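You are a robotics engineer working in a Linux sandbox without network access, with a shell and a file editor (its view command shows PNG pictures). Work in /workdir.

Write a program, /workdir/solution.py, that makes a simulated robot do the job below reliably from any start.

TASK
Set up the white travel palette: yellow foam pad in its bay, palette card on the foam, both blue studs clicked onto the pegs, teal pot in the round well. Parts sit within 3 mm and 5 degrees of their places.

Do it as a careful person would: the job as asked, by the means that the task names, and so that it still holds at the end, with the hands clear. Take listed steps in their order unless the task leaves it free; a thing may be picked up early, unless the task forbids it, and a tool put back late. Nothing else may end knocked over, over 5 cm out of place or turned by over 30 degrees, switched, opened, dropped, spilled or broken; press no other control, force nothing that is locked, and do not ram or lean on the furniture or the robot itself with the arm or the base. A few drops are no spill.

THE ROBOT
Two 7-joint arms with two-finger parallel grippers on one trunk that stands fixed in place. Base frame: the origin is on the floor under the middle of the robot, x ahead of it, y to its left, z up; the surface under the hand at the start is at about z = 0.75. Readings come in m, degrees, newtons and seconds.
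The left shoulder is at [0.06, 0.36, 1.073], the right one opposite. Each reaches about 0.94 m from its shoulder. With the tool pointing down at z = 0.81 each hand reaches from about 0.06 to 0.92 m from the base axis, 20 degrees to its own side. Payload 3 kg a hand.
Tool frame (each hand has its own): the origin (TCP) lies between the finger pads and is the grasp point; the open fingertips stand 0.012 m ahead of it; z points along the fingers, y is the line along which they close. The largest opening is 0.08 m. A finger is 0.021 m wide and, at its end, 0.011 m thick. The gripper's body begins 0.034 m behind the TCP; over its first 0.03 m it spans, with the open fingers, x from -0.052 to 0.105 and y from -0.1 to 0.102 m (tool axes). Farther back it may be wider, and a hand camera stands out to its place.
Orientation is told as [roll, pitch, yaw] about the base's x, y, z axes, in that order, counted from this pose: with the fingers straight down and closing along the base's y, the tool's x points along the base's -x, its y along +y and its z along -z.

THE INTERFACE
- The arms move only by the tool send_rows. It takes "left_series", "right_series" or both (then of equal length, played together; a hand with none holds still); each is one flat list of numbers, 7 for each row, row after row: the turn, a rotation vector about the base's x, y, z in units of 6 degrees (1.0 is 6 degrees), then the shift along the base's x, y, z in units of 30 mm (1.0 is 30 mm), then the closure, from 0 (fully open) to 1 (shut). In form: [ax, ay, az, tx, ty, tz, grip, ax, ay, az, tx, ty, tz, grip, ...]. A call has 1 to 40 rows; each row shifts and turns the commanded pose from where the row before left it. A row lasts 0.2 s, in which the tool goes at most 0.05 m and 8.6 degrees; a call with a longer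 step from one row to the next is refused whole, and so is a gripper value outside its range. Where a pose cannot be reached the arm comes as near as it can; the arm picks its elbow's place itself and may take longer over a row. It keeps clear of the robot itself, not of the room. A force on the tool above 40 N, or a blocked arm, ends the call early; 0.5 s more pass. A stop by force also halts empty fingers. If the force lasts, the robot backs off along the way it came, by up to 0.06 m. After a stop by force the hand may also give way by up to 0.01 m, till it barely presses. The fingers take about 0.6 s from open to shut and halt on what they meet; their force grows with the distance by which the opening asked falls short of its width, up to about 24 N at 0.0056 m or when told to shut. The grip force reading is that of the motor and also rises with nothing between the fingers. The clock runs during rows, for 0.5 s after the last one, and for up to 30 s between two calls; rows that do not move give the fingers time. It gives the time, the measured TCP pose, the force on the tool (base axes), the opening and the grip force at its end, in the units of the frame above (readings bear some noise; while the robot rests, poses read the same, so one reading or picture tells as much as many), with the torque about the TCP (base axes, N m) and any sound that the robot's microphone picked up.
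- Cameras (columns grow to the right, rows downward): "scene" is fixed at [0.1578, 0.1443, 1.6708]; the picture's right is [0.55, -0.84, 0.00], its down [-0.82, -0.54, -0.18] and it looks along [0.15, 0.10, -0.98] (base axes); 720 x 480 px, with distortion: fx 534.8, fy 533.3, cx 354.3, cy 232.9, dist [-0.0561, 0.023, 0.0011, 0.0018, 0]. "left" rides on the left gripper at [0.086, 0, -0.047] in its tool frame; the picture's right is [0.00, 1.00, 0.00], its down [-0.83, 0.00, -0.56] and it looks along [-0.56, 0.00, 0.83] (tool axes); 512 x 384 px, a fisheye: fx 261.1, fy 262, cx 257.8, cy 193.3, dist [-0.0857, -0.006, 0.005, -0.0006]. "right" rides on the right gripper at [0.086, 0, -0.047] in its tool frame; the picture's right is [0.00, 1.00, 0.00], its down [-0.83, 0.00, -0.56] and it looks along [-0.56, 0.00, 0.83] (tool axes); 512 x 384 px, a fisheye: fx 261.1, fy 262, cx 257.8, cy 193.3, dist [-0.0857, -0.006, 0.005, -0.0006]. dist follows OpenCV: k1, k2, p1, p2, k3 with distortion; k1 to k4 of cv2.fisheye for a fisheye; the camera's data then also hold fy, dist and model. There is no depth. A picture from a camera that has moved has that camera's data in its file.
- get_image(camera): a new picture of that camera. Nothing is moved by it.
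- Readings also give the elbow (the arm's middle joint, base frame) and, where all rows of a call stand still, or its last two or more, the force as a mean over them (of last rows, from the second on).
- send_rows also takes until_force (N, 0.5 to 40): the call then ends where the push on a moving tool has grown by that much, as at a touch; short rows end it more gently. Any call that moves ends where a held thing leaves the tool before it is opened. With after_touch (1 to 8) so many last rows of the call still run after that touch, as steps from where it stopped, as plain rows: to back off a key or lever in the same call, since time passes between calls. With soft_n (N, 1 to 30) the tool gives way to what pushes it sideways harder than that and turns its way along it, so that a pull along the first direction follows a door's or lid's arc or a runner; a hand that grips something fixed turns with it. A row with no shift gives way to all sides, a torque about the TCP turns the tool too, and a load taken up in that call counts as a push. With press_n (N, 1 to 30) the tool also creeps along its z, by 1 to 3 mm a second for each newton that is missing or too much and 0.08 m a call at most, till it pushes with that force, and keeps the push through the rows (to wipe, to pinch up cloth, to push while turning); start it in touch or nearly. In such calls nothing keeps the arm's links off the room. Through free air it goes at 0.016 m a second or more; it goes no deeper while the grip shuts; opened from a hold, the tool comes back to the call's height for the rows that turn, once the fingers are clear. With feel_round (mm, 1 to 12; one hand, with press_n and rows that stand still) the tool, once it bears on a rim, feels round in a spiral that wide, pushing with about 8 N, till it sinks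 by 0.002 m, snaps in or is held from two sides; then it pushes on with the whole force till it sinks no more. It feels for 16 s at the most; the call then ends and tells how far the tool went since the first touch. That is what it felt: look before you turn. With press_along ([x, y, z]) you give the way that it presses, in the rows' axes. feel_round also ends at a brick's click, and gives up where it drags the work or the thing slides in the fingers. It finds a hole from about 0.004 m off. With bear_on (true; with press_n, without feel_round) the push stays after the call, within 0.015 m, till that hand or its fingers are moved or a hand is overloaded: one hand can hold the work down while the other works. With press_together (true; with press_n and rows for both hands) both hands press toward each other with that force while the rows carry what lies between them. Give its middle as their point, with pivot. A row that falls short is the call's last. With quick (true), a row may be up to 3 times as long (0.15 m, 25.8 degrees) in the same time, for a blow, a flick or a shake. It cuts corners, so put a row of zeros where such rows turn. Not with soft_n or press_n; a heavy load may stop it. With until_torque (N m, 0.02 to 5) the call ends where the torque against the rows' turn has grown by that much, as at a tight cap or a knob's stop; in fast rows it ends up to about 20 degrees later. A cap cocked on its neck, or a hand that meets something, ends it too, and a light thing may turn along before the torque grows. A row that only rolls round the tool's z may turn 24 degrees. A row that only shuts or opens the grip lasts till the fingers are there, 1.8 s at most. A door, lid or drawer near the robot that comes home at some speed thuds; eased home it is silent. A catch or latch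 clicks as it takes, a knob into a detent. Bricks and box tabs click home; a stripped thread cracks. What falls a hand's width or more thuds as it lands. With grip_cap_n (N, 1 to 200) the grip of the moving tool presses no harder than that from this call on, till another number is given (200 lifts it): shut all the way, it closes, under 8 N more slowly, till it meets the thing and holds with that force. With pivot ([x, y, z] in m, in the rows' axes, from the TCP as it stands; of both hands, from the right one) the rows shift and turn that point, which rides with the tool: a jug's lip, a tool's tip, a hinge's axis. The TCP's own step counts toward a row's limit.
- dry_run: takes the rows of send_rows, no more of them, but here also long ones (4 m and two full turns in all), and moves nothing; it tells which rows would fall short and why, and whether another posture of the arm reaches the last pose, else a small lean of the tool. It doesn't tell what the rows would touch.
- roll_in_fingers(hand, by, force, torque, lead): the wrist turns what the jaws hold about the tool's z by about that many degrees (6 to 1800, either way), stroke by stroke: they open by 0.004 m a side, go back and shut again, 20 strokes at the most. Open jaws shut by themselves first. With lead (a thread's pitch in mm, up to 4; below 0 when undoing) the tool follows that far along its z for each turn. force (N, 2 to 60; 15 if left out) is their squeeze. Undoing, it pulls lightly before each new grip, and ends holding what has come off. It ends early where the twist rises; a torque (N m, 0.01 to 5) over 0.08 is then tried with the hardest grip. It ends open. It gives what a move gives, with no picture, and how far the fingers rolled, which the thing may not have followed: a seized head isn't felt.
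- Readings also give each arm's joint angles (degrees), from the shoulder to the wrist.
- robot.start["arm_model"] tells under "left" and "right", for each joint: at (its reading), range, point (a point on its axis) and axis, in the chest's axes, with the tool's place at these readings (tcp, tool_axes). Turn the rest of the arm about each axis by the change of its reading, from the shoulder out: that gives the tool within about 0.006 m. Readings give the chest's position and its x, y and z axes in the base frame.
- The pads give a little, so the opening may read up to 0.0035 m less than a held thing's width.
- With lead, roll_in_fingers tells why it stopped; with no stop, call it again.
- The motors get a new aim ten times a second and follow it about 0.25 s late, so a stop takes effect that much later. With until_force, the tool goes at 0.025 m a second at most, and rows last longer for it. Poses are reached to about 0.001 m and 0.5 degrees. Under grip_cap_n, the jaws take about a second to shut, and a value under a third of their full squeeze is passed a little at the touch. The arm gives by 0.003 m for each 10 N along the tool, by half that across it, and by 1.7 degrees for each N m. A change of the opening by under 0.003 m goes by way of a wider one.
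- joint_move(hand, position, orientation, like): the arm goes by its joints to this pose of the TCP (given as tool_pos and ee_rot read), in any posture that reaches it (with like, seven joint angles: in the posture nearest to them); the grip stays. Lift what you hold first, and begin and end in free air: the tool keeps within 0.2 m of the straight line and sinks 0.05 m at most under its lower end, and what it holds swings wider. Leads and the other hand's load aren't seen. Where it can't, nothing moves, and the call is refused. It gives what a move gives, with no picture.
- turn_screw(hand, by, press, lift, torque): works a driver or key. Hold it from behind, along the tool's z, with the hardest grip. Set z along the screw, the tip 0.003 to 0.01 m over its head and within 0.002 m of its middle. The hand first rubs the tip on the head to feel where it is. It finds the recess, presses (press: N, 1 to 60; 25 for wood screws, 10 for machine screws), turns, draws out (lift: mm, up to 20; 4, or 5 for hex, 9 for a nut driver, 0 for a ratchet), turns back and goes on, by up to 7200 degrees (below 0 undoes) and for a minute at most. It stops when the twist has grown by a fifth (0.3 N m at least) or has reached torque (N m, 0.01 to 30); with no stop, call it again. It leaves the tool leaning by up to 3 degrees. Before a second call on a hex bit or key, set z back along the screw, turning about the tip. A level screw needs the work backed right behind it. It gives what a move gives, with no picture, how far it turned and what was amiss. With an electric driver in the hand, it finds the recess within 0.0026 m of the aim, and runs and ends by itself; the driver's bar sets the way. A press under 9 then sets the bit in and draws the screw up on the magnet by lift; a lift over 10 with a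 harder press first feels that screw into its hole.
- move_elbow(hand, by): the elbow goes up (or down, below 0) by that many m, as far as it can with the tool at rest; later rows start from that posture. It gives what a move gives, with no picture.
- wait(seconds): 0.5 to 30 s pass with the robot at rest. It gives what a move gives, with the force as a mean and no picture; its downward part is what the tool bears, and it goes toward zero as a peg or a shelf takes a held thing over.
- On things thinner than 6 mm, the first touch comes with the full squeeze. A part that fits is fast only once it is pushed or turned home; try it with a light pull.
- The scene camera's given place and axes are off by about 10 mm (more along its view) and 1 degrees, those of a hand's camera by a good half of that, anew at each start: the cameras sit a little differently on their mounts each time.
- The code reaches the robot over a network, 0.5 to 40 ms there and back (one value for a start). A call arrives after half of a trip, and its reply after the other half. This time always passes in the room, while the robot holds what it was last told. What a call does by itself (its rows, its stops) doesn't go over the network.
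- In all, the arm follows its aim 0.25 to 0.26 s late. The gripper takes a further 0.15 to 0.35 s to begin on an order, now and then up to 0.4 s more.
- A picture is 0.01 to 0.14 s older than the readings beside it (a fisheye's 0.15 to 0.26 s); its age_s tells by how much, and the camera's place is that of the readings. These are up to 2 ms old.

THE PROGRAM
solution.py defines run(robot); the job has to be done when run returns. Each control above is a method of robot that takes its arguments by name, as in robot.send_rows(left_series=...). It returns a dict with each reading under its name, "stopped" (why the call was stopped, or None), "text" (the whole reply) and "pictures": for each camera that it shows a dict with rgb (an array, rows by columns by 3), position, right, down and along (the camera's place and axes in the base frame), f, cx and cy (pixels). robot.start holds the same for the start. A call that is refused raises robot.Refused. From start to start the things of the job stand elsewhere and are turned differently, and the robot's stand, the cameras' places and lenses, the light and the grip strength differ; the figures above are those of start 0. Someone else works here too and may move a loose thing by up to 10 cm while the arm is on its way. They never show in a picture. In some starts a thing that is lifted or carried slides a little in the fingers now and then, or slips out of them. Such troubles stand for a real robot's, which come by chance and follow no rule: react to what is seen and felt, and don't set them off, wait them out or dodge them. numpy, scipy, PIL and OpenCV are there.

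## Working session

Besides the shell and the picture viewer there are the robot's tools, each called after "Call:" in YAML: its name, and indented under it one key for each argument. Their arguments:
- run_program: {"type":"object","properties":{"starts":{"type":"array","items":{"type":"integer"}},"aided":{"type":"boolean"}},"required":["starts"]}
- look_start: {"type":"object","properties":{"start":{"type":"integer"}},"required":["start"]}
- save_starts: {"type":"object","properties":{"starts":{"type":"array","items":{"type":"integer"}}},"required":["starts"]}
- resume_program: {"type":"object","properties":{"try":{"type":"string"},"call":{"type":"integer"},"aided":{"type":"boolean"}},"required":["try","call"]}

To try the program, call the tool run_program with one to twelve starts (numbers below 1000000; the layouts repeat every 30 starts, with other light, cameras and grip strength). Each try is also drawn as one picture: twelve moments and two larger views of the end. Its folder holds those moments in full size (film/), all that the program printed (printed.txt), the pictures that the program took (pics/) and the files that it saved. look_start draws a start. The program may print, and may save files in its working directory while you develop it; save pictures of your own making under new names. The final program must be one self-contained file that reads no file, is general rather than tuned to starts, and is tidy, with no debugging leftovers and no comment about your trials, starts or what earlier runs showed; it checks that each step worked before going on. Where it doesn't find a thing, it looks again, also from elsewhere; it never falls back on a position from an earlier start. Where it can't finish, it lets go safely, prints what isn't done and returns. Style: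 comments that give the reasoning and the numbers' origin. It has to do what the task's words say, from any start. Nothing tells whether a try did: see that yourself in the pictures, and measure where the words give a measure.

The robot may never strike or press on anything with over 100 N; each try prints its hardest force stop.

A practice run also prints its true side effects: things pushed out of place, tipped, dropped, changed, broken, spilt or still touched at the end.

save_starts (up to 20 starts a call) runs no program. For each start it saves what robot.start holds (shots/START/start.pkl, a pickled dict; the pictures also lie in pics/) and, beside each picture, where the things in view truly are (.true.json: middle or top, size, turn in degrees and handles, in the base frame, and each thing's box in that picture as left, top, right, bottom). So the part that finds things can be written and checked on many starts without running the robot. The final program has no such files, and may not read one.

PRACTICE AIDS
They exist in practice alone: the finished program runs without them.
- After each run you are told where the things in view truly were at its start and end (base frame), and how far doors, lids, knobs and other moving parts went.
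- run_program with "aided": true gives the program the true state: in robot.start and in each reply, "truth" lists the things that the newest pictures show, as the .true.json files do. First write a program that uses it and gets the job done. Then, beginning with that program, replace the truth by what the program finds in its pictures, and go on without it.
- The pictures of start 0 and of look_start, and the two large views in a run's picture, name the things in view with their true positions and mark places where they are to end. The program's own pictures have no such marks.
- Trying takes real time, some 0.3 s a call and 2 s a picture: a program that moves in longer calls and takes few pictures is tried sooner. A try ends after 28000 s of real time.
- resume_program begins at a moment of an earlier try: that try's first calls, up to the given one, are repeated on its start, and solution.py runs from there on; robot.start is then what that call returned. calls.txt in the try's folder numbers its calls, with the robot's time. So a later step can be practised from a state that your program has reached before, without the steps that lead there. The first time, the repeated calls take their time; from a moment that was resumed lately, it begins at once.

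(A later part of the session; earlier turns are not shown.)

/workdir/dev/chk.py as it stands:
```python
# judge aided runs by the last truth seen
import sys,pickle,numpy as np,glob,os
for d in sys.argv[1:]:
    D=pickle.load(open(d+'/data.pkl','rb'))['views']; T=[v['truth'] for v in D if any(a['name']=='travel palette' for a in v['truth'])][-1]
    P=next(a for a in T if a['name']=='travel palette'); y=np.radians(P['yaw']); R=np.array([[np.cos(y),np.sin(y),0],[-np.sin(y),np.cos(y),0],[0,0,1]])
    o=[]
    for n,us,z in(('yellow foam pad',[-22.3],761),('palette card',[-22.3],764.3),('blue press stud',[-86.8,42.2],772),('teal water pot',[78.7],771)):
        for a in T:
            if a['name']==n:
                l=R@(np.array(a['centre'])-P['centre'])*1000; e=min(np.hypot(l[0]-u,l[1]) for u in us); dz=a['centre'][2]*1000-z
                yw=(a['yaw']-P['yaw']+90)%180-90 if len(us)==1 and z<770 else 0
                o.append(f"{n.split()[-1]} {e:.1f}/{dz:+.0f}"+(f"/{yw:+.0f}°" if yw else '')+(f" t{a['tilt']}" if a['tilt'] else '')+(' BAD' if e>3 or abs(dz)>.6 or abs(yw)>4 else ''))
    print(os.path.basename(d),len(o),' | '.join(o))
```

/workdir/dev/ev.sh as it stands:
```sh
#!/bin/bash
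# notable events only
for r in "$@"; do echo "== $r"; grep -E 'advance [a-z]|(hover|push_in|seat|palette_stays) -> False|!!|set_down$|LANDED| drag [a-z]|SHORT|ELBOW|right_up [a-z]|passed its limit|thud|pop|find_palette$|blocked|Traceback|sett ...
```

Call:
run_program:
  starts: [208,181,182,183,187,193,196,205,206,209,180,190]
  aided: true

```text
start 208: the program ran to its end; ended at 482 s after 279 calls; force stops 0; side effects: none; picture: runs/029_start208/film.png
truly, at the start (base frame, m): travel palette middle [0.503, 0.252, 0.761], turned 86.0 degrees; yellow foam pad middle [0.706, 0.44, 0.766], turned -47.0 degrees; palette card middle [0.497, 0.544, 0.75], turned -112.0 degrees; teal water pot middle [0.588, 0.236, 0.765], turned 80.0 degrees; blue press stud middle [0.611, 0.395, 0.757], turned 22.0 degrees; blue press stud middle [0.645, 0.28, 0.757], turned -70.0 degrees; model crate middle [0.75, 0.015, 0.767], turned -78.0 degrees; model barrel middle [0.728, 0.088, 0.77], turned -90.0 degrees; bottle cap middle [0.745, -0.165, 0.808], turned -82.0 degrees; model pillar middle [0.86, 0.025, 0.779], turned -65.0 degrees; work mat middle [0.795, 0.11, 0.751], turned -90.0 degrees; model wall middle [0.825, 0.112, 0.77], turned -66.0 degrees; light flesh paint bottle middle [0.745, -0.165, 0.784], turned -82.0 degrees; model altar middle [0.765, 0.19, 0.766], turned -118.0 degrees; model tower middle [0.855, 0.205, 0.788], turned -90.0 degrees; pad rest middle [0.597, 0.509, 0.757], turned -99.0 degrees
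truly, at the end (base frame, m): travel palette middle [0.502, 0.252, 0.761], turned 86.0 degrees; yellow foam pad middle [0.5, 0.23, 0.761], turned -94.0 degrees; palette card middle [0.5, 0.229, 0.764], turned -94.0 degrees; teal water pot middle [0.508, 0.331, 0.771], turned 91.0 degrees; blue press stud middle [0.496, 0.166, 0.772], turned 4.0 degrees; blue press stud middle [0.505, 0.294, 0.772], turned -63.0 degrees; pad rest middle [0.597, 0.509, 0.757], turned -99.0 degrees; model altar middle [0.765, 0.19, 0.766], turned -118.0 degrees; model barrel middle [0.728, 0.088, 0.77], turned -90.0 degrees; work mat middle [0.795, 0.11, 0.751], turned -90.0 degrees; model crate middle [0.75, 0.015, 0.767], turned -78.0 degrees; top desk drawer unit drawer middle [0.598, 0.41, 0.537], slid to 0.0 (shut 0.0, open 0.315); model wall middle [0.825, 0.112, 0.77], turned -66.0 degrees; model tower middle [0.855, 0.205, 0.788], turned -90.0 degrees; palette lid middle [0.839, 0.443, 0.756], turned -98.0 degrees
truly, parts that move: top desk drawer unit drawer slides from 0 (shut) to 315 (open) mm: 0 at the start, 0 to 0 on the way, 0 at the end
pictures 70 robot s 482.5 real s 650

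start 181: the program ran to its end; ended at 485 s after 260 calls; force stops 0; side effects: none; picture: runs/029_start181/film.png
truly, at the start (base frame, m): travel palette middle [0.691, 0.206, 0.761], turned 76.0 degrees; yellow foam pad middle [0.816, 0.411, 0.761], turned -19.0 degrees; palette card middle [0.889, 0.341, 0.761], turned 101.0 degrees; teal water pot middle [0.811, 0.231, 0.765], turned -5.0 degrees; blue press stud middle [0.663, 0.04, 0.757], turned 144.0 degrees; blue press stud middle [0.621, 0.36, 0.757], turned 145.0 degrees; pad rest middle [0.7, 0.442, 0.757], turned -90.0 degrees; bottle cap middle [0.895, -0.215, 0.808], turned -82.0 degrees; light flesh paint bottle middle [0.895, -0.215, 0.784], turned -82.0 degrees; model crate middle [0.9, -0.035, 0.767], turned -78.0 degrees
truly, at the end (base frame, m): travel palette middle [0.69, 0.205, 0.761], turned 76.0 degrees; yellow foam pad middle [0.685, 0.183, 0.761], turned -104.0 degrees; palette card middle [0.684, 0.184, 0.764], turned 76.0 degrees; teal water pot middle [0.709, 0.282, 0.771], turned -12.0 degrees; blue press stud middle [0.7, 0.246, 0.772], turned 175.0 degrees; blue press stud middle [0.67, 0.122, 0.772], turned 132.0 degrees; pad rest middle [0.7, 0.442, 0.757], turned -90.0 degrees; model altar middle [0.915, 0.14, 0.766], turned -118.0 degrees; model barrel middle [0.878, 0.038, 0.77], turned -90.0 degrees; work mat middle [0.945, 0.06, 0.751], turned -90.0 degrees; model crate middle [0.9, -0.035, 0.767], turned -78.0 degrees; model tower middle [1.005, 0.155, 0.788], turned -90.0 degrees; model wall middle [0.975, 0.062, 0.77], turned -66.0 degrees; top desk drawer unit drawer middle [0.748, 0.36, 0.537], slid to 0.0 (shut 0.0, open 0.315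); palette lid middle [0.996, 0.409, 0.756], turned -89.0 degrees
truly, parts that move: top desk drawer unit drawer slides from 0 (shut) to 315 (open) mm: 0 at the start, 0 to 0 on the way, 0 at the end; second desk drawer unit drawer slides from 0 (shut) to 315 (open) mm: 0 at the start, 0 to 0 on the way, 0 at the end; third desk drawer unit drawer slides from 0 (shut) to 315 (open) mm: 0 at the start, 0 to 0 on the way, 0 at the end
pictures 75 robot s 485.4 real s 688

start 182: the program ran to its end; ended at 727 s after 404 calls; force stops 0; side effects: none; picture: runs/029_start182/film.png
truly, at the start (base frame, m): travel palette middle [0.598, 0.113, 0.761], turned -108.0 degrees; yellow foam pad middle [0.686, 0.392, 0.767], turned -45.0 degrees; palette card middle [0.74, 0.293, 0.75], turned 88.0 degrees; teal water pot middle [0.652, -0.04, 0.765], turned -63.0 degrees; blue press stud middle [0.637, 0.425, 0.757], turned 3.0 degrees; blue press stud middle [0.706, 0.015, 0.757], turned -67.0 degrees; pad rest middle [0.65, 0.342, 0.757], turned -90.0 degrees; round battlement middle [0.44, 0.578, 0.749], turned 0.0 degrees; blue capped turret middle [0.364, 0.64, 0.761], turned 0.0 degrees; model barrel middle [0.828, -0.062, 0.77], turned -90.0 degrees; short castle wall middle [0.442, 0.678, 0.761], turned 94.0 degrees; model crate middle [0.85, -0.135, 0.767], turned -78.0 degrees
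truly, at the end (base frame, m): travel palette middle [0.598, 0.113, 0.761], turned -108.0 degrees; yellow foam pad middle [0.605, 0.134, 0.761], turned -108.0 degrees; palette card middle [0.604, 0.134, 0.764], turned 73.0 degrees; teal water pot middle [0.575, 0.038, 0.771], turned -60.0 degrees; blue press stud middle [0.624, 0.195, 0.772], turned 174.0 degrees; blue press stud middle [0.586, 0.073, 0.772], turned -69.0 degrees; pad rest middle [0.649, 0.342, 0.757], turned -90.0 degrees; model altar middle [0.865, 0.04, 0.766], turned -118.0 degrees; model barrel middle [0.828, -0.062, 0.77], turned -90.0 degrees; work mat middle [0.895, -0.04, 0.751], turned -90.0 degrees; top desk drawer unit drawer middle [0.698, 0.26, 0.537], slid to 0.0 (shut 0.0, open 0.315); palette lid middle [0.9, 0.315, 0.756], turned -89.0 degrees
truly, parts that move: top desk drawer unit drawer slides from 0 (shut) to 315 (open) mm: 0 at the start, 0 to 0 on the way, 0 at the end; second desk drawer unit drawer slides from 0 (shut) to 315 (open) mm: 0 at the start, 0 to 0 on the way, 0 at the end; third desk drawer unit drawer slides from 0 (shut) to 315 (open) mm: 0 at the start, 0 to 0 on the way, 0 at the end
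pictures 121 robot s 726.5 real s 1010

start 183: the program ran to its end; ended at 560 s after 311 calls; force stops 0; side effects: none; picture: runs/029_start183/film.png
truly, at the start (base frame, m): travel palette middle [0.65, 0.108, 0.761], turned -85.0 degrees; yellow foam pad middle [0.872, 0.176, 0.764], turned -79.0 degrees; palette card middle [0.846, 0.202, 0.758], turned -151.0 degrees; teal water pot middle [0.786, 0.031, 0.765], turned 33.0 degrees; blue press stud middle [0.807, 0.304, 0.757], turned 50.0 degrees; blue press stud middle [0.743, 0.187, 0.757], turned 2.0 degrees; model barrel middle [0.878, -0.062, 0.77], turned -90.0 degrees; model crate middle [0.9, -0.135, 0.767], turned -78.0 degrees; bottle cap middle [0.895, -0.315, 0.808], turned -82.0 degrees; pad rest middle [0.7, 0.342, 0.757], turned -90.0 degrees; light flesh paint bottle middle [0.895, -0.315, 0.784], turned -82.0 degrees; round battlement middle [0.49, 0.578, 0.749], turned 0.0 degrees; work mat middle [0.945, -0.04, 0.751], turned -90.0 degrees; model altar middle [0.915, 0.04, 0.766], turned -118.0 degrees
truly, at the end (base frame, m): travel palette middle [0.65, 0.109, 0.761], turned -85.0 degrees; yellow foam pad middle [0.648, 0.131, 0.761], turned -85.0 degrees; palette card middle [0.648, 0.131, 0.764], turned 95.0 degrees; teal water pot middle [0.657, 0.031, 0.771], turned 15.0 degrees; blue press stud middle [0.653, 0.067, 0.772], turned 29.0 degrees; blue press stud middle [0.642, 0.195, 0.772], turned 7.0 degrees; pad rest middle [0.7, 0.342, 0.757], turned -90.0 degrees; model altar middle [0.915, 0.04, 0.766], turned -118.0 degrees; model barrel middle [0.878, -0.062, 0.77], turned -90.0 degrees; work mat middle [0.945, -0.04, 0.751], turned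 -90.0 degrees; top desk drawer unit drawer middle [0.748, 0.26, 0.537], slid to 0.0 (shut 0.0, open 0.315); model crate middle [0.9, -0.135, 0.767], turned -78.0 degrees; model tower middle [1.005, 0.055, 0.788], turned -90.0 degrees; model wall middle [0.975, -0.038, 0.77], turned -66.0 degrees; palette lid middle [0.977, 0.312, 0.756], turned -84.0 degrees
truly, parts that move: top desk drawer unit drawer slides from 0 (shut) to 315 (open) mm: 0 at the start, 0 to 0 on the way, 0 at the end; second desk drawer unit drawer slides from 0 (shut) to 315 (open) mm: 0 at the start, 0 to 0 on the way, 0 at the end; third desk drawer unit drawer slides from 0 (shut) to 315 (open) mm: 0 at the start, 0 to 0 on the way, 0 at the end
pictures 91 robot s 559.5 real s 795

start 187: the program ran to its end; ended at 575 s after 293 calls; force stops 0; side effects: none; picture: runs/029_start187/film.png
truly, at the start (base frame, m): travel palette middle [0.697, 0.094, 0.761], turned -98.0 degrees; yellow foam pad middle [0.767, 0.313, 0.767], turned -176.0 degrees; palette card middle [0.799, 0.393, 0.758], turned -69.0 degrees; teal water pot middle [0.785, 0.119, 0.765], turned 112.0 degrees; blue press stud middle [0.691, 0.24, 0.757], turned 98.0 degrees; blue press stud middle [0.831, 0.013, 0.757], turned -137.0 degrees; model barrel middle [0.928, -0.062, 0.77], turned -90.0 degrees; round battlement middle [0.54, 0.578, 0.749], turned 0.0 degrees; blue capped turret middle [0.464, 0.64, 0.761], turned 0.0 degrees; model crate middle [0.95, -0.135, 0.767], turned -78.0 degrees; castle base middle [0.29, 0.645, 0.752], turned 0.0 degrees; model altar middle [0.965, 0.04, 0.766], turned -118.0 degrees; pad rest middle [0.715, 0.347, 0.757], turned -89.0 degrees
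truly, at the end (base frame, m): travel palette middle [0.697, 0.095, 0.761], turned -98.0 degrees; yellow foam pad middle [0.7, 0.116, 0.761], turned 82.0 degrees; palette card middle [0.7, 0.116, 0.764], turned -98.0 degrees; teal water pot middle [0.685, 0.017, 0.771], turned 103.0 degrees; blue press stud middle [0.709, 0.18, 0.772], turned 96.0 degrees; blue press stud middle [0.691, 0.053, 0.772], turned -174.0 degrees; pad rest middle [0.715, 0.347, 0.757], turned -89.0 degrees; model altar middle [0.965, 0.04, 0.766], turned -118.0 degrees; model barrel middle [0.928, -0.062, 0.77], turned -90.0 degrees; work mat middle [0.995, -0.04, 0.751], turned -90.0 degrees; model crate middle [0.95, -0.135, 0.767], turned -78.0 degrees; top desk drawer unit drawer middle [0.798, 0.26, 0.537], slid to 0.0 (shut 0.0, open 0.315); model wall middle [1.025, -0.038, 0.77], turned -66.0 degrees; model tower middle [1.055, 0.055, 0.788], turned -90.0 degrees; palette lid middle [1.0, 0.315, 0.756], turned -89.0 degrees
truly, parts that move: top desk drawer unit drawer slides from 0 (shut) to 315 (open) mm: 0 at the start, 0 to 0 on the way, 0 at the end; second desk drawer unit drawer slides from 0 (shut) to 315 (open) mm: 0 at the start, 0 to 0 on the way, 0 at the end; third desk drawer unit drawer slides from 0 (shut) to 315 (open) mm: 0 at the start, 0 to 0 on the way, 0 at the end
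pictures 89 robot s 575.2 real s 808

start 193: the program ran to its end; ended at 692 s after 371 calls; force stops 0; side effects: none; picture: runs/029_start193/film.png
truly, at the start (base frame, m): travel palette middle [0.656, 0.145, 0.761], turned -90.0 degrees; yellow foam pad middle [0.776, 0.279, 0.761], turned -107.0 degrees; palette card middle [0.841, 0.141, 0.759], turned 2.0 degrees; teal water pot middle [0.601, 0.31, 0.765], turned -155.0 degrees; blue press stud middle [0.572, 0.062, 0.757], turned 124.0 degrees; blue press stud middle [0.731, -0.025, 0.757], turned 63.0 degrees; round battlement middle [0.49, 0.578, 0.749], turned 0.0 degrees; pad rest middle [0.7, 0.342, 0.757], turned -90.0 degrees; blue capped turret middle [0.414, 0.64, 0.761], turned 0.0 degrees
truly, at the end (base frame, m): travel palette middle [0.656, 0.146, 0.761], turned -90.0 degrees; yellow foam pad middle [0.656, 0.168, 0.761], turned -90.0 degrees; palette card middle [0.656, 0.168, 0.764], turned 90.0 degrees; teal water pot middle [0.657, 0.066, 0.771], turned -163.0 degrees; blue press stud middle [0.656, 0.232, 0.772], turned 138.0 degrees; blue press stud middle [0.656, 0.104, 0.772], turned 63.0 degrees; pad rest middle [0.7, 0.342, 0.757], turned -90.0 degrees; model altar middle [0.915, 0.04, 0.766], turned -118.0 degrees; model barrel middle [0.878, -0.062, 0.77], turned -90.0 degrees; top desk drawer unit drawer middle [0.748, 0.26, 0.537], slid to 0.0 (shut 0.0, open 0.315); palette lid middle [0.953, 0.306, 0.756], turned -88.0 degrees; work mat middle [0.945, -0.04, 0.751], turned -90.0 degrees; model tower middle [1.005, 0.055, 0.788], turned -90.0 degrees; model wall middle [0.975, -0.038, 0.77], turned -66.0 degrees; model crate middle [0.9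, -0.135, 0.767], turned -78.0 degrees; second desk drawer unit drawer middle [0.748, 0.26, 0.441], slid to 0.0 (shut 0.0, open 0.315)
truly, parts that move: top desk drawer unit drawer slides from 0 (shut) to 315 (open) mm: 0 at the start, 0 to 0 on the way, 0 at the end; second desk drawer unit drawer slides from 0 (shut) to 315 (open) mm: 0 at the start, 0 to 0 on the way, 0 at the end; third desk drawer unit drawer slides from 0 (shut) to 315 (open) mm: 0 at the start, 0 to 0 on the way, 0 at the end
pictures 108 robot s 692.3 real s 947

start 196: the program ran to its end; ended at 527 s after 283 calls; force stops 0; side effects: none; picture: runs/029_start196/film.png
truly, at the start (base frame, m): travel palette middle [0.642, 0.147, 0.761], turned -90.0 degrees; yellow foam pad middle [0.718, 0.336, 0.767], turned -14.0 degrees; palette card middle [0.833, 0.366, 0.758], turned -93.0 degrees; teal water pot middle [0.776, 0.231, 0.765], turned -139.0 degrees; blue press stud middle [0.623, 0.38, 0.757], turned -136.0 degrees; blue press stud middle [0.732, 0.059, 0.757], turned -120.0 degrees; round battlement middle [0.49, 0.578, 0.749], turned 0.0 degrees; blue capped turret middle [0.414, 0.64, 0.761], turned 0.0 degrees; model barrel middle [0.878, -0.062, 0.77], turned -90.0 degrees; model crate middle [0.9, -0.135, 0.767], turned -78.0 degrees; short castle wall middle [0.492, 0.678, 0.761], turned 94.0 degrees; model altar middle [0.915, 0.04, 0.766], turned -118.0 degrees; gate pier middle [0.418, 0.71, 0.767], turned 7.0 degrees; castle base middle [0.24, 0.645, 0.752], turned 0.0 degrees; work mat middle [0.945, -0.04, 0.751], turned -90.0 degrees; model wall middle [0.975, -0.038, 0.77], turned -66.0 degrees
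truly, at the end (base frame, m): travel palette middle [0.642, 0.147, 0.761], turned -90.0 degrees; yellow foam pad middle [0.642, 0.17, 0.761], turned -90.0 degrees; palette card middle [0.641, 0.169, 0.764], turned -89.0 degrees; teal water pot middle [0.643, 0.068, 0.771], turned -147.0 degrees; blue press stud middle [0.642, 0.233, 0.772], turned -136.0 degrees; blue press stud middle [0.642, 0.105, 0.772], turned -128.0 degrees; pad rest middle [0.723, 0.367, 0.757], turned -92.0 degrees; model altar middle [0.915, 0.04, 0.766], turned -118.0 degrees; model barrel middle [0.878, -0.062, 0.77], turned -90.0 degrees; top desk drawer unit drawer middle [0.748, 0.26, 0.537], slid to 0.0 (shut 0.0, open 0.315); palette lid middle [0.959, 0.306, 0.756], turned -84.0 degrees; work mat middle [0.945, -0.04, 0.751], turned -90.0 degrees; model tower middle [1.005, 0.055, 0.788], turned -90.0 degrees; model crate middle [0.9, -0.135, 0.767], turned -78.0 degrees; model wall middle [0.975, -0.038, 0.77], turned -66.0 degrees
truly, parts that move: top desk drawer unit drawer slides from 0 (shut) to 315 (open) mm: 0 at the start, 0 to 0 on the way, 0 at the end; second desk drawer unit drawer slides from 0 (shut) to 315 (open) mm: 0 at the start, 0 to 0 on the way, 0 at the end; third desk drawer unit drawer slides from 0 (shut) to 315 (open) mm: 0 at the start, 0 to 0 on the way, 0 at the end
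pictures 77 robot s 527.2 real s 703

start 205: the program ran to its end; ended at 436 s after 245 calls; force stops 0; side effects: none; picture: runs/029_start205/film.png
truly, at the start (base frame, m): travel palette middle [0.578, 0.23, 0.761], turned -88.0 degrees; yellow foam pad middle [0.764, 0.463, 0.766], turned -130.0 degrees; palette card middle [0.694, 0.282, 0.759], turned 173.0 degrees; teal water pot middle [0.738, 0.159, 0.765], turned -27.0 degrees; blue press stud middle [0.554, 0.435, 0.757], turned 102.0 degrees; round battlement middle [0.44, 0.628, 0.749], turned 0.0 degrees; blue capped turret middle [0.364, 0.69, 0.761], turned 0.0 degrees; short castle wall middle [0.442, 0.728, 0.761], turned 94.0 degrees; pad rest middle [0.652, 0.407, 0.757], turned -91.0 degrees; gate pier middle [0.368, 0.76, 0.767], turned 7.0 degrees; model barrel middle [0.828, -0.012, 0.77], turned -90.0 degrees; model crate middle [0.85, -0.085, 0.767], turned -78.0 degrees; model altar middle [0.865, 0.09, 0.766], turned -118.0 degrees; castle base middle [0.19, 0.695, 0.752], turned 0.0 degrees; work mat middle [0.895, 0.01, 0.751], turned -90.0 degrees; model wall middle [0.925, 0.012, 0.77], turned -66.0 degrees
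truly, at the end (base frame, m): travel palette middle [0.577, 0.23, 0.761], turned -88.0 degrees; yellow foam pad middle [0.576, 0.252, 0.761], turned 92.0 degrees; palette card middle [0.577, 0.253, 0.764], turned 92.0 degrees; teal water pot middle [0.58, 0.151, 0.771], turned -25.0 degrees; blue press stud middle [0.574, 0.316, 0.772], turned 96.0 degrees; blue press stud middle [0.578, 0.188, 0.772], turned -131.0 degrees; pad rest middle [0.652, 0.407, 0.757], turned -91.0 degrees; model altar middle [0.865, 0.09, 0.766], turned -118.0 degrees; top desk drawer unit drawer middle [0.698, 0.31, 0.537], slid to 0.0 (shut 0.0, open 0.315); model barrel middle [0.828, -0.012, 0.77], turned -90.0 degrees; palette lid middle [0.901, 0.376, 0.756], turned -90.0 degrees; work mat middle [0.895, 0.01, 0.751], turned -90.0 degrees; round battlement middle [0.44, 0.628, 0.749], turned 0.0 degrees; model tower middle [0.955, 0.105, 0.788], turned -90.0 degrees; model wall middle [0.925, 0.012, 0.77], turned -66.0 degrees; model crate middle [0.85, -0.085, 0.767], turned -78.0 degrees
truly, parts that move: top desk drawer unit drawer slides from 0 (shut) to 315 (open) mm: 0 at the start, 0 to 0 on the way, 0 at the end; second desk drawer unit drawer slides from 0 (shut) to 315 (open) mm: 0 at the start, 0 to 0 on the way, 0 at the end
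pictures 65 robot s 436.2 real s 636

start 206: the program ran to its end; ended at 665 s after 333 calls; force stops 0; side effects: none; picture: runs/029_start206/film.png
truly, at the start (base frame, m): travel palette middle [0.634, 0.202, 0.761], turned -92.0 degrees; yellow foam pad middle [0.637, 0.434, 0.766], turned -125.0 degrees; palette card middle [0.847, 0.22, 0.758], turned -7.0 degrees; teal water pot middle [0.705, 0.013, 0.765], turned 3.0 degrees; blue press stud middle [0.748, 0.26, 0.757], turned 15.0 degrees; blue press stud middle [0.821, 0.357, 0.757], turned -158.0 degrees; pad rest middle [0.7, 0.392, 0.757], turned -90.0 degrees; round battlement middle [0.49, 0.628, 0.749], turned 0.0 degrees; blue capped turret middle [0.414, 0.69, 0.761], turned 0.0 degrees; short castle wall middle [0.492, 0.728, 0.761], turned 94.0 degrees; gate pier middle [0.418, 0.76, 0.767], turned 7.0 degrees
truly, at the end (base frame, m): travel palette middle [0.633, 0.202, 0.761], turned -92.0 degrees; yellow foam pad middle [0.634, 0.224, 0.761], turned -92.0 degrees; palette card middle [0.634, 0.224, 0.764], turned -92.0 degrees; teal water pot middle [0.63, 0.123, 0.771], turned 0.0 degrees; blue press stud middle [0.636, 0.288, 0.772], turned 21.0 degrees; blue press stud middle [0.632, 0.16, 0.772], turned -175.0 degrees; pad rest middle [0.703, 0.39, 0.757], turned -90.0 degrees; model altar middle [0.915, 0.09, 0.766], turned -118.0 degrees; model barrel middle [0.878, -0.012, 0.77], turned -90.0 degrees; top desk drawer unit drawer middle [0.748, 0.31, 0.537], slid to 0.0 (shut 0.0, open 0.315); work mat middle [0.945, 0.01, 0.751], turned -90.0 degrees; model tower middle [1.005, 0.105, 0.788], turned -90.0 degrees; model crate middle [0.9,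 -0.085, 0.767], turned -78.0 degrees; model wall middle [0.975, 0.012, 0.77], turned -66.0 degrees; palette lid middle [1.0, 0.363, 0.756], turned -96.0 degrees
truly, parts that move: top desk drawer unit drawer slides from 0 (shut) to 315 (open) mm: 0 at the start, 0 to 0 on the way, 0 at the end; second desk drawer unit drawer slides from 0 (shut) to 315 (open) mm: 0 at the start, 0 to 0 on the way, 0 at the end; third desk drawer unit drawer slides from 0 (shut) to 315 (open) mm: 0 at the start, 0 to 0 on the way, 0 at the end
pictures 90 robot s 665.3 real s 973

start 209: the program ran to its end; ended at 509 s after 305 calls; force stops 0; side effects: none; picture: runs/029_start209/film.png
truly, at the start (base frame, m): travel palette middle [0.349, 0.303, 0.761], turned 77.0 degrees; yellow foam pad middle [0.397, 0.637, 0.762], turned 167.0 degrees; palette card middle [0.535, 0.43, 0.759], turned 16.0 degrees; teal water pot middle [0.455, 0.296, 0.765], turned -4.0 degrees; blue press stud middle [0.382, 0.442, 0.757], turned -97.0 degrees; model barrel middle [0.578, 0.138, 0.77], turned -90.0 degrees; pad rest middle [0.4, 0.542, 0.757], turned -90.0 degrees; model crate middle [0.6, 0.065, 0.767], turned -78.0 degrees; bottle cap middle [0.595, -0.115, 0.808], turned -82.0 degrees; work mat middle [0.645, 0.16, 0.751], turned -90.0 degrees; model altar middle [0.615, 0.24, 0.766], turned -118.0 degrees; model wall middle [0.675, 0.162, 0.77], turned -66.0 degrees; model pillar middle [0.71, 0.075, 0.779], turned -65.0 degrees; light flesh paint bottle middle [0.595, -0.115, 0.784], turned -82.0 degrees; model tower middle [0.705, 0.255, 0.788], turned -90.0 degrees; palette lid middle [0.657, 0.518, 0.756], turned -87.0 degrees
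truly, at the end (base frame, m): travel palette middle [0.354, 0.228, 0.761], turned 75.0 degrees; yellow foam pad middle [0.349, 0.206, 0.761], turned 74.0 degrees; palette card middle [0.348, 0.207, 0.764], turned -105.0 degrees; teal water pot middle [0.375, 0.305, 0.771], turned -12.0 degrees; blue press stud middle [0.365, 0.268, 0.772], turned -86.0 degrees; blue press stud middle [0.331, 0.145, 0.772], turned -129.0 degrees; model barrel middle [0.578, 0.138, 0.77], turned -90.0 degrees; model altar middle [0.615, 0.24, 0.766], turned -118.0 degrees; model crate middle [0.6, 0.065, 0.767], turned -78.0 degrees; work mat middle [0.645, 0.16, 0.751], turned -90.0 degrees; pad rest middle [0.4, 0.542, 0.757], turned -90.0 degrees; model wall middle [0.675, 0.162, 0.77], turned -66.0 degrees; model tower middle [0.705, 0.255, 0.788], turned -90.0 degrees; model pillar middle [0.71, 0.075, 0.779], turned -65.0 degrees; bottle cap middle [0.595, -0.115, 0.808], turned -82.0 degrees; light flesh paint bottle middle [0.595, -0.115, 0.784], turned -82.0 degrees
pictures 83 robot s 508.8 real s 700

start 180: the program ran to its end; ended at 587 s after 294 calls; force stops 1, the hardest at 40 N; side effects: none; picture: runs/029_start180/film.png
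truly, at the start (base frame, m): travel palette middle [0.34, 0.152, 0.761], turned 95.0 degrees; yellow foam pad middle [0.295, 0.429, 0.761], turned -175.0 degrees; palette card middle [0.428, 0.476, 0.75], turned 0.0 degrees; teal water pot middle [0.47, 0.171, 0.766], turned -63.0 degrees; blue press stud middle [0.444, 0.341, 0.757], turned 100.0 degrees; blue press stud middle [0.425, 0.083, 0.757], turned 59.0 degrees; model wall middle [0.604, 0.022, 0.77], turned -68.0 degrees; model pillar middle [0.636, -0.067, 0.779], turned -67.0 degrees; model barrel middle [0.506, 0.001, 0.77], turned -92.0 degrees; model tower middle [0.637, 0.114, 0.788], turned -92.0 degrees; work mat middle [0.574, 0.021, 0.751], turned -92.0 degrees; model crate middle [0.526, -0.073, 0.767], turned -80.0 degrees; model altar middle [0.547, 0.102, 0.766], turned -120.0 degrees; pad rest middle [0.35, 0.37, 0.757], turned -89.0 degrees; bottle cap middle [0.545, -0.265, 0.808], turned -82.0 degrees; light flesh paint bottle middle [0.545, -0.265, 0.784], turned -82.0 degrees
truly, at the end (base frame, m): travel palette middle [0.34, 0.152, 0.761], turned 95.0 degrees; yellow foam pad middle [0.342, 0.13, 0.761], turned -85.0 degrees; palette card middle [0.342, 0.13, 0.764], turned -85.0 degrees; teal water pot middle [0.333, 0.23, 0.771], turned -55.0 degrees; blue press stud middle [0.347, 0.066, 0.772], turned 60.0 degrees; blue press stud middle [0.336, 0.194, 0.772], turned 66.0 degrees; pad rest middle [0.35, 0.37, 0.757], turned -89.0 degrees; model altar middle [0.547, 0.102, 0.766], turned -120.0 degrees; model barrel middle [0.506, 0.001, 0.77], turned -92.0 degrees; work mat middle [0.574, 0.021, 0.751], turned -92.0 degrees; model crate middle [0.526, -0.073, 0.767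], turned -80.0 degrees; model wall middle [0.604, 0.022, 0.77], turned -68.0 degrees; model tower middle [0.637, 0.114, 0.788], turned -92.0 degrees; bottle cap middle [0.545, -0.265, 0.808], turned -82.0 degrees; palette lid middle [0.6, 0.365, 0.756], turned -89.0 degrees; light flesh paint bottle middle [0.545, -0.265, 0.784], turned -82.0 degrees
pictures 90 robot s 587.4 real s 822

start 190: the program ran to its end; ended at 371 s after 213 calls; force stops 0; side effects: none; picture: runs/029_start190/film.png
truly, at the start (base frame, m): travel palette middle [0.595, 0.19, 0.761], turned -91.0 degrees; yellow foam pad middle [0.826, 0.327, 0.765], turned -164.0 degrees; palette card middle [0.808, 0.219, 0.759], turned 173.0 degrees; teal water pot middle [0.684, 0.133, 0.765], turned 122.0 degrees; blue press stud middle [0.743, 0.118, 0.757], turned -159.0 degrees; blue press stud middle [0.58, 0.462, 0.757], turned -74.0 degrees; pad rest middle [0.65, 0.392, 0.757], turned -90.0 degrees; round battlement middle [0.44, 0.628, 0.749], turned 0.0 degrees; blue capped turret middle [0.364, 0.69, 0.761], turned 0.0 degrees
truly, at the end (base frame, m): travel palette middle [0.594, 0.191, 0.761], turned -91.0 degrees; yellow foam pad middle [0.594, 0.212, 0.761], turned 89.0 degrees; palette card middle [0.594, 0.213, 0.764], turned 89.0 degrees; teal water pot middle [0.592, 0.112, 0.771], turned 113.0 degrees; blue press stud middle [0.593, 0.149, 0.772], turned -152.0 degrees; blue press stud middle [0.596, 0.277, 0.772], turned -83.0 degrees; pad rest middle [0.65, 0.392, 0.757], turned -90.0 degrees; model altar middle [0.865, 0.09, 0.766], turned -118.0 degrees; model barrel middle [0.828, -0.012, 0.77], turned -90.0 degrees; top desk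 drawer unit drawer middle [0.698, 0.31, 0.537], slid to 0.0 (shut 0.0, open 0.315); work mat middle [0.895, 0.01, 0.751], turned -90.0 degrees; model tower middle [0.955, 0.105, 0.788], turned -90.0 degrees; model crate middle [0.85, -0.085, 0.767], turned -78.0 degrees; model wall middle [0.925, 0.012, 0.77], turned -66.0 degrees; palette lid middle [0.933, 0.371, 0.756], turned -88.0 degrees
truly, parts that move: top desk drawer unit drawer slides from 0 (shut) to 315 (open) mm: 0 at the start, 0 to 0 on the way, 0 at the end; second desk drawer unit drawer slides from 0 (shut) to 315 (open) mm: 0 at the start, 0 to 0 on the way, 0 at the end
pictures 56 robot s 370.8 real s 547
```

```bash
cd /workdir; rm -rf dev/src_029 && cp -r src dev/src_029; python3 dev/chk.py runs/029*; W=700 dev/ev.sh 029_start{208,181,182,183,187,193,196,205,206,209,180,190} | grep -v '^$' | sed -E 's/ELBOW [-0-9.]+ //g'; grep -h 'feel ->' runs/029*/log.txt | awk '{print $NF}' | sort -n | uniq -c | awk '{printf "%s×%s ",$2,$1}'; grep -B3 'passed its' runs/029_start180/log.txt | sed -E 's/ +/ /g' | cut -c1-160
```

```text
029_start180 5 pad 0.2/+0 | card 0.2/-0 | stud 0.7/+0 | stud 0.3/+0 | pot 0.4/+0
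029_start181 5 pad 0.5/+0 | card 0.9/-0 | stud 0.2/+0 | stud 1.6/+0 | pot 0.6/+0
029_start182 5 pad 0.2/+0 | card 0.9/-0/+1° | stud 1.0/+0 | stud 1.0/+0 | pot 1.3/+0
029_start183 5 pad 0.2/+0 | card 0.2/-0 | stud 0.7/+0 | stud 0.6/+0 | pot 0.4/+0
029_start187 5 pad 1.1/+0 | card 1.1/-0 | stud 1.0/+0 | stud 0.2/+0 | pot 1.0/+0
029_start190 5 pad 1.4/+0 | card 0.5/-0 | stud 0.3/+0 | stud 0.9/+0 | pot 0.7/+0
029_start193 5 pad 0.3/+0 | card 0.3/-0 | stud 0.8/+0 | stud 0.2/+0 | pot 1.6/+0
029_start196 5 pad 0.7/+0 | card 1.0/-0/+1° | stud 0.8/+0 | stud 0.2/+0 | pot 1.0/+0
029_start205 5 pad 0.4/+0 | card 1.1/-0 | stud 0.7/+0 | stud 0.5/+0 | pot 0.4/+0
029_start206 5 pad 0.4/+0 | card 0.4/-0 | stud 0.7/+0 | stud 0.5/+0 | pot 0.4/+0
029_start208 5 pad 0.5/+0 | card 0.9/-0 | stud 0.6/+0 | stud 0.1/+0 | pot 0.7/+0
029_start209 5 pad 0.9/+0/-1° | card 0.6/-0 | stud 0.8/+0 | stud 1.0/+0 | pot 1.2/+0
== 029_start208
find_palette 64:foam SLIP !carry 135:foam 218:card 292:outer 361:inner 430:pot 
== 029_start181
find_palette 60:foam settle False [813.1 414.5 769.9] [0.4 0.5 -0.2] [0.42 0.15 - 136:card ready_to_seat- set_down 193:card 246:outer 314:inner !pick 365:inner 430:pot 
== 029_start182
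find_palette 61:foam 131:card SLIP !carry 215:card SLIP !pick 281:card 342:outer SLIP !carry 405:outer ready_to_seat- set_down 456:outer ready_to_seat- set_down 500:outer 567:inner 630:pot !close_up 674:pot 
== 029_start183
find_palette 60:foam ready_to_seat- set_down 103:foam 175:card palette_stays- hover- seat- set_down !advance 253:card 319:outer 385:inner !pick 434:inner 505:pot 
== 029_start187
find_palette 64:foam 129:card !reach_down 200:card !pick 280:card 354:outer 416:inner ready_to_seat- set_down 459:inner 522:pot 
== 029_start193
find_palette 69:foam ready_to_seat- set_down SLIP !set_down 145:foam 226:card !pick 296:card ready_to_seat- set_down 349:card palette_stays- hover- seat- set_down !advance 428:card palette_stays- 504:outer 569:inner 637:pot 
== 029_start196
find_palette 69:foam 145:card !pick 222:card ready_to_seat- set_down 278:card 334:outer 405:inner 471:pot 
== 029_start205
find_palette 80:foam 154:card 209:outer 279:inner !advance 309:inner 381:pot 
== 029_start206
find_palette 68:foam !pick 159:foam ready_to_seat- set_down 231:foam 302:foam !pick 408:card 471:outer 537:inner 613:pot 
== 029_start209
find_palette find_palette 108:foam 183:card SLIP !carry 246:card 310:outer 388:inner 452:pot 
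== 029_start180
find_palette * stopped in row 23 (left hand): the force on the tool passe 65:foam ready_to_seat- set_down 136:foam 202:card SLIP !carry 273:card 342:outer 407:inner !pick 461:inner 532:pot 
== 029_start190
find_palette 60:foam 131:card 181:outer 256:inner 320:pot 
-0.3×3 -0.2×7 -0.1×15 0.0×13 0.1×7 0.2×3 3.7×1 [ 40.6] cutting mat[570. 25. 750.] y88.9 p0.0 r0.0 m0.75 ERR[-4. 4. 0.5] 0.9
[ 40.6] feel [415. 155. 750.] 
[ 54.5] jaws 4.0 -> 4.4 at [ 464.3 -11.8 1004.6] [0.2 1. 0.4]
[ 62.2] * stopped in row 23 (left hand): the force on the tool passed its limit [415.8 154.9 762. ] [0. 0.7 0.4] w 4.4
```

```bash
cd /workdir && wc -l src/*.py && cat dev/build.sh && cat src/10_base.py
```

```text
  245 src/10_base.py
  482 src/20_sight.py
  388 src/30_bench.py
  131 src/40_grip.py
  330 src/50_job.py
 1576 total
#!/bin/bash
cd /workdir; cat src/*.py "$@" > solution.py; python3 -m py_compile solution.py
from itertools import islice, product

import cv2
import numpy as np
from scipy.ndimage import gaussian_filter1d
from scipy.spatial import ConvexHull
from scipy.spatial.transform import Rotation as Rot

MM = 0.001
UP = np.array([0.0, 0.0, 1.0])
FLAT = np.array([1.0, 1.0, 0.0])
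DOWN = np.diag([-1.0, 1.0, -1.0])       # tool axes at roll = pitch = yaw = 0

# The robot, from its description.
BENCH = 0.75                            # nominal height of the bench top
SHOULDER = np.array([0.06, 0.36, 1.073])
TIP = 12 * MM                           # fingertips ahead of the TCP
FINGER = 21 * MM                        # a finger's width
OPEN = 80 * MM
EYE = np.array([0.086, 0.0, -0.047])    # hand camera in the tool frame
EYE_AXES = np.array([[0, 1, 0], [-0.827, 0, -0.562], [-0.562, 0, 0.827]]).T
# By the arm model the elbow is straight at a stretch (see below) of 0.719 m and fully bent at
# 0.213 m. To come nearer still, down to 0.18 m, the arm swings it aside toward the trunk.
BENT, SWUNG = 0.216, 0.185
CRUISE = BENCH + 0.092                  # TCP height at which the tips clear all in the work area


# ---------------------------------------------------------------- geometry

def unit(v):
    return v / np.maximum(np.linalg.norm(v, axis=-1, keepdims=True), 1e-12)


def turn(axis, degrees):
    return Rot.from_rotvec(np.radians(degrees) * np.asarray(axis, float)).as_matrix()


def along(degrees):
    return np.array([np.cos(np.radians(degrees)), np.sin(np.radians(degrees)), 0.0])


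def bearing(v):
    return np.degrees(np.arctan2(v[1], v[0]))


def wrap(degrees, period=360.0):
    return (degrees + period / 2) % period - period / 2


def radius(p):
    """Level distance from the shoulder."""
    return np.linalg.norm((p - SHOULDER) * FLAT, axis=-1)


def slope(v):
    """Angle between a direction and the vertical."""
    return np.degrees(np.arccos(np.clip(abs(v[2]), 0, 1)))


def upright(yaw):
    """Tool axes with the fingers straight down; the camera looks toward `yaw`."""
    return turn(UP, yaw) @ DOWN


def leaning(p, R, degrees):
    """R tipped so that the fingers point away from the shoulder, which adds reach at p."""
    return turn(np.cross(unit((p - SHOULDER) * FLAT), UP), degrees) @ R


def yaw_and_lean(p, R):
    """Split tool axes into a yaw and a lean (rotation vector).

    The last joint reads yaw minus the arm's bearing and runs from -209 to 119 degrees,
    so the yaw is unwrapped about the middle of that range."""
    axis = np.cross(UP, -R[:, 2])
    lean = unit(axis) * np.arctan2(np.linalg.norm(axis), -R[2, 2])
    yaw = bearing((Rot.from_rotvec(-lean).as_matrix() @ R @ DOWN)[:, 0])
    middle = bearing(p - SHOULDER) - 45
    return middle + wrap(yaw - middle), lean


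def stretch(p, R):
    """Distance from the shoulder to the wrist, which by the arm model lies 0.21 m behind
    the TCP and 0.088 m off the tool's axis."""
    w = p - 0.2104 * R[:, 2] - SHOULDER
    axial = w @ R[:, 2]
    return np.hypot(axial, np.linalg.norm(w - axial * R[:, 2]) - 0.088)


def twist(p, R):
    """About what the last joint reads at this pose."""
    return yaw_and_lean(p, R)[0] - bearing(p - SHOULDER)


def reachable(p, R, near=BENT, far=0.706):
    return near < stretch(p, R) < far and -200 < twist(p, R) < 110


def held_off(p, R, least):
    """The pose, shifted away from the shoulder if its stretch is less than that."""
    for _ in range(3):
        p = p + max(least - stretch(p, R), 0) * unit((p - SHOULDER) * FLAT)
    return p, R


# ---------------------------------------------------------------- the arm

class Arm:
    """The left arm. Rows count from the commanded pose, which is tracked here as the aim."""

    def __init__(self, robot):
        self.robot = robot
        self.closure = 0.0
        self.held = None                # the part in the fingers, in the tool frame
        self.popped = False             # a stud was heard to come off its peg
        self.read(robot.start)
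        self.aim_p, self.aim_R = self.p, self.R

    def read(self, reply):
        self.p = np.array(reply["left_tool_pos"])
        self.R = Rot.from_euler("xyz", reply["left_ee_rot"], degrees=True).as_matrix() @ DOWN
        self.width = reply["left_grip_width"]
        self.force = np.array(reply["left_force"])
        self.swing = reply["left_joint angles"][2]
        self.stopped = reply["stopped"]
        self.heard = str(reply.get("heard"))
        self.popped |= "pop" in self.heard

    def play(self, poses, **options):
        """Run through absolute poses, one row each. False if the robot stopped on the way."""
        for first in range(0, len(poses), 40):
            rows, lag = [], self.aim_p - self.p
            for p, R in poses[first:first + 40]:
                rotation = Rot.from_matrix(R @ self.aim_R.T).as_rotvec(degrees=True)
                rows += [*rotation / 6, *(p - self.aim_p) / 0.03, self.closure]
                self.aim_p, self.aim_R = p, R
            reply = self.robot.send_rows(left_series=[float(v) for v in rows], **options)
            self.read(reply)
            if self.stopped or "out of reach" in reply["text"] or np.linalg.norm(self.aim_p - self.p) > 12 * MM:
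                # After a stop or a row out of reach the robot aims at where the tool got.
                self.aim_p, self.aim_R = self.p + lag * FLAT * (np.linalg.norm(lag) < 3 * MM), self.R
                return False
        return True

    def path(self, p, R, step, start=None):
        """Poses to the goal, eased in and out. They curve round the shoulder, where a straight
        line could leave the arm's reach, and turn the way the last joint allows."""
        ends = []
        for q, axes in (start or (self.aim_p, self.aim_R), (p, R)):
            yaw, lean = yaw_and_lean(q, axes)
            ends.append(np.r_[radius(q), bearing(q - SHOULDER), q[2] - SHOULDER[2], yaw, lean, min(stretch(q, axes), BENT)])
        change = ends[1] - ends[0]
        length = np.linalg.norm(change[:3] * [1, np.radians(max(ends[0][0], ends[1][0])), 1])
        angle = abs(change[3]) + np.degrees(np.linalg.norm(change[4:7]))
        # A row may turn 8.6 degrees. The first and the last row are half steps.
        steps = np.r_[0.5, np.ones(int(max(length / step, angle / 8.3))), 0.5] if length + angle * MM > 2 * MM else [1]
        states = ends[0] + np.outer(np.cumsum(steps) / np.sum(steps), change)
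        return [held_off(SHOULDER + r * along(around) + z * UP, Rot.from_rotvec(lean).as_matrix() @ upright(yaw), least)
                for r, around, z, yaw, *lean, least in states]

    def move(self, p, R=None, step=0.04, **options):
        return self.play(self.path(p, self.aim_R if R is None else R, step), **options)

    def route(self, stops, step):
        """Poses from the present aim through all the stops."""
        poses = [(self.aim_p, self.aim_R)]
        for stop in stops:
            poses += self.path(*stop, step, start=poses[-1])
        return poses[1:]

    def travel(self, p, R, height=CRUISE, step=0.04, via=()):
        """Up to a safe height, across and down; ends with a still row for a sharp picture.
        Rising bends the elbow further, so near the shoulder the way goes outward as well."""
        stops = [held_off(q * FLAT + height * UP, axes, BENT)
                 for q, axes in [(self.aim_p, self.aim_R), *via, (p, R)] if q[2] < height]
        poses = self.route(stops + [(p, R)], step)
        return self.play(poses + poses[-1:])

    def rise(self, height, step=0.04):
        return self.move(*held_off(self.aim_p + height * UP, self.aim_R, min(stretch(self.aim_p, self.aim_R), BENT)), step)

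    def right_elbow(self):
        """An elbow that has swung aside stays there, and then meets the trunk. In free air,
        a move by the joints sets it upright again."""
        if abs(self.swing) > 60:
            around = bearing(self.p - SHOULDER)
            p = SHOULDER + 0.42 * along(around) - 0.1 * UP
            self.travel(p, self.aim_R)
            self.read(self.robot.joint_move(hand="left", position=p.tolist(), orientation=[0.0, 0.0, around - 45],
                                            like=[-around, -10.0, 0.0, 150.0, 0.0, 45.0, -45.0]))
            self.aim_p, self.aim_R = self.p, self.R

    def settle(self, p, R, within=0.5 * MM):
        """Correct the pose by the readings; False if something is in the way. Even the least
        move scatters by 0.5 mm, so this takes several goes, and the demand eases with each."""
        for attempt in range(12):
            miss = p - self.p
            askew = Rot.from_matrix(R @ self.R.T).as_rotvec()
            ease = 1 + attempt / 15
            if np.linalg.norm(miss * [1, 1, 0.6]) < within * ease and np.linalg.norm(askew) < np.radians(0.3) * ease:
                break
            if not self.move(self.aim_p + 0.75 * miss, Rot.from_rotvec(0.8 * askew).as_matrix() @ self.aim_R, until_force=4):
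                return False
        return np.linalg.norm(p - self.p) < 2 * MM

    def touch(self, shift, force=3.0, step=2 * MM):
        """Shift slowly till something pushes back with that force; True if it did."""
        count = int(np.ceil(np.linalg.norm(shift) / step))
        poses = [(self.aim_p + shift * k / count, self.aim_R) for k in range(1, count + 1)]
        return not self.play(poses, until_force=force)

    def jaws(self, width, **options):
        """False if a tip caught on something and tripped the force stop."""
        self.closure = float(np.clip(1 - width / OPEN, 0, 1))
        return self.play([(self.aim_p, self.aim_R)] * 2, **options)


def park_right_arm(robot):
    """One arm does the job; the other waits in front of its own shoulder, out of the way."""
    shift = np.array([0.38, -0.46, 1.05]) - robot.start["right_tool_pos"]
    count = int(np.linalg.norm(shift) / 0.04) + 1
    robot.send_rows(right_series=[0.0, 0.0, 0.0, *map(float, shift / count / 0.03), 0.0] * count)


def viewpoint(target, yaw, distance, slant=23.0):
    """A tool pose from which the camera sees the target from about that distance, looking
    toward `yaw` at `slant` from the vertical. Where that is out of reach, the tool leans,
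    shifts or rises as little as will do. None if nothing does."""
    outward = unit((target - SHOULDER) * FLAT)
    wish = target + distance * (np.cos(np.radians(slant)) * UP - np.sin(np.radians(slant)) * along(yaw))
    options = [(abs(lean) / 12 + abs(shift) / 0.02 + rise / 0.02, lean, shift, rise)
               for lean in (0, 10, 20, 30, -10, -20)
               for shift in (0, -0.02, -0.04, -0.06, -0.09, -0.12, -0.16, 0.02, 0.04, 0.07, 0.1)
               for rise in (0, 0.02, 0.05, 0.09)]
    for _, lean, shift, rise in sorted(options):
        R = leaning(target, upright(yaw), lean)
        eye = wish + shift * outward + rise * UP
        p = eye - R @ EYE
        x, y, z = (target - eye) @ R @ EYE_AXES
        # The picture's top edge is 44 degrees off its axis, the fingers begin 17 below it.
        in_sight = -21 < np.degrees(np.arctan2(y, z)) < 6 and abs(np.degrees(np.arctan2(x, z))) < 30
        if in_sight and p[2] > CRUISE - 0.02 + abs(lean) * 0.0008 and reachable(p, R, 0.235, 0.70):
            return p, R
    return None
```

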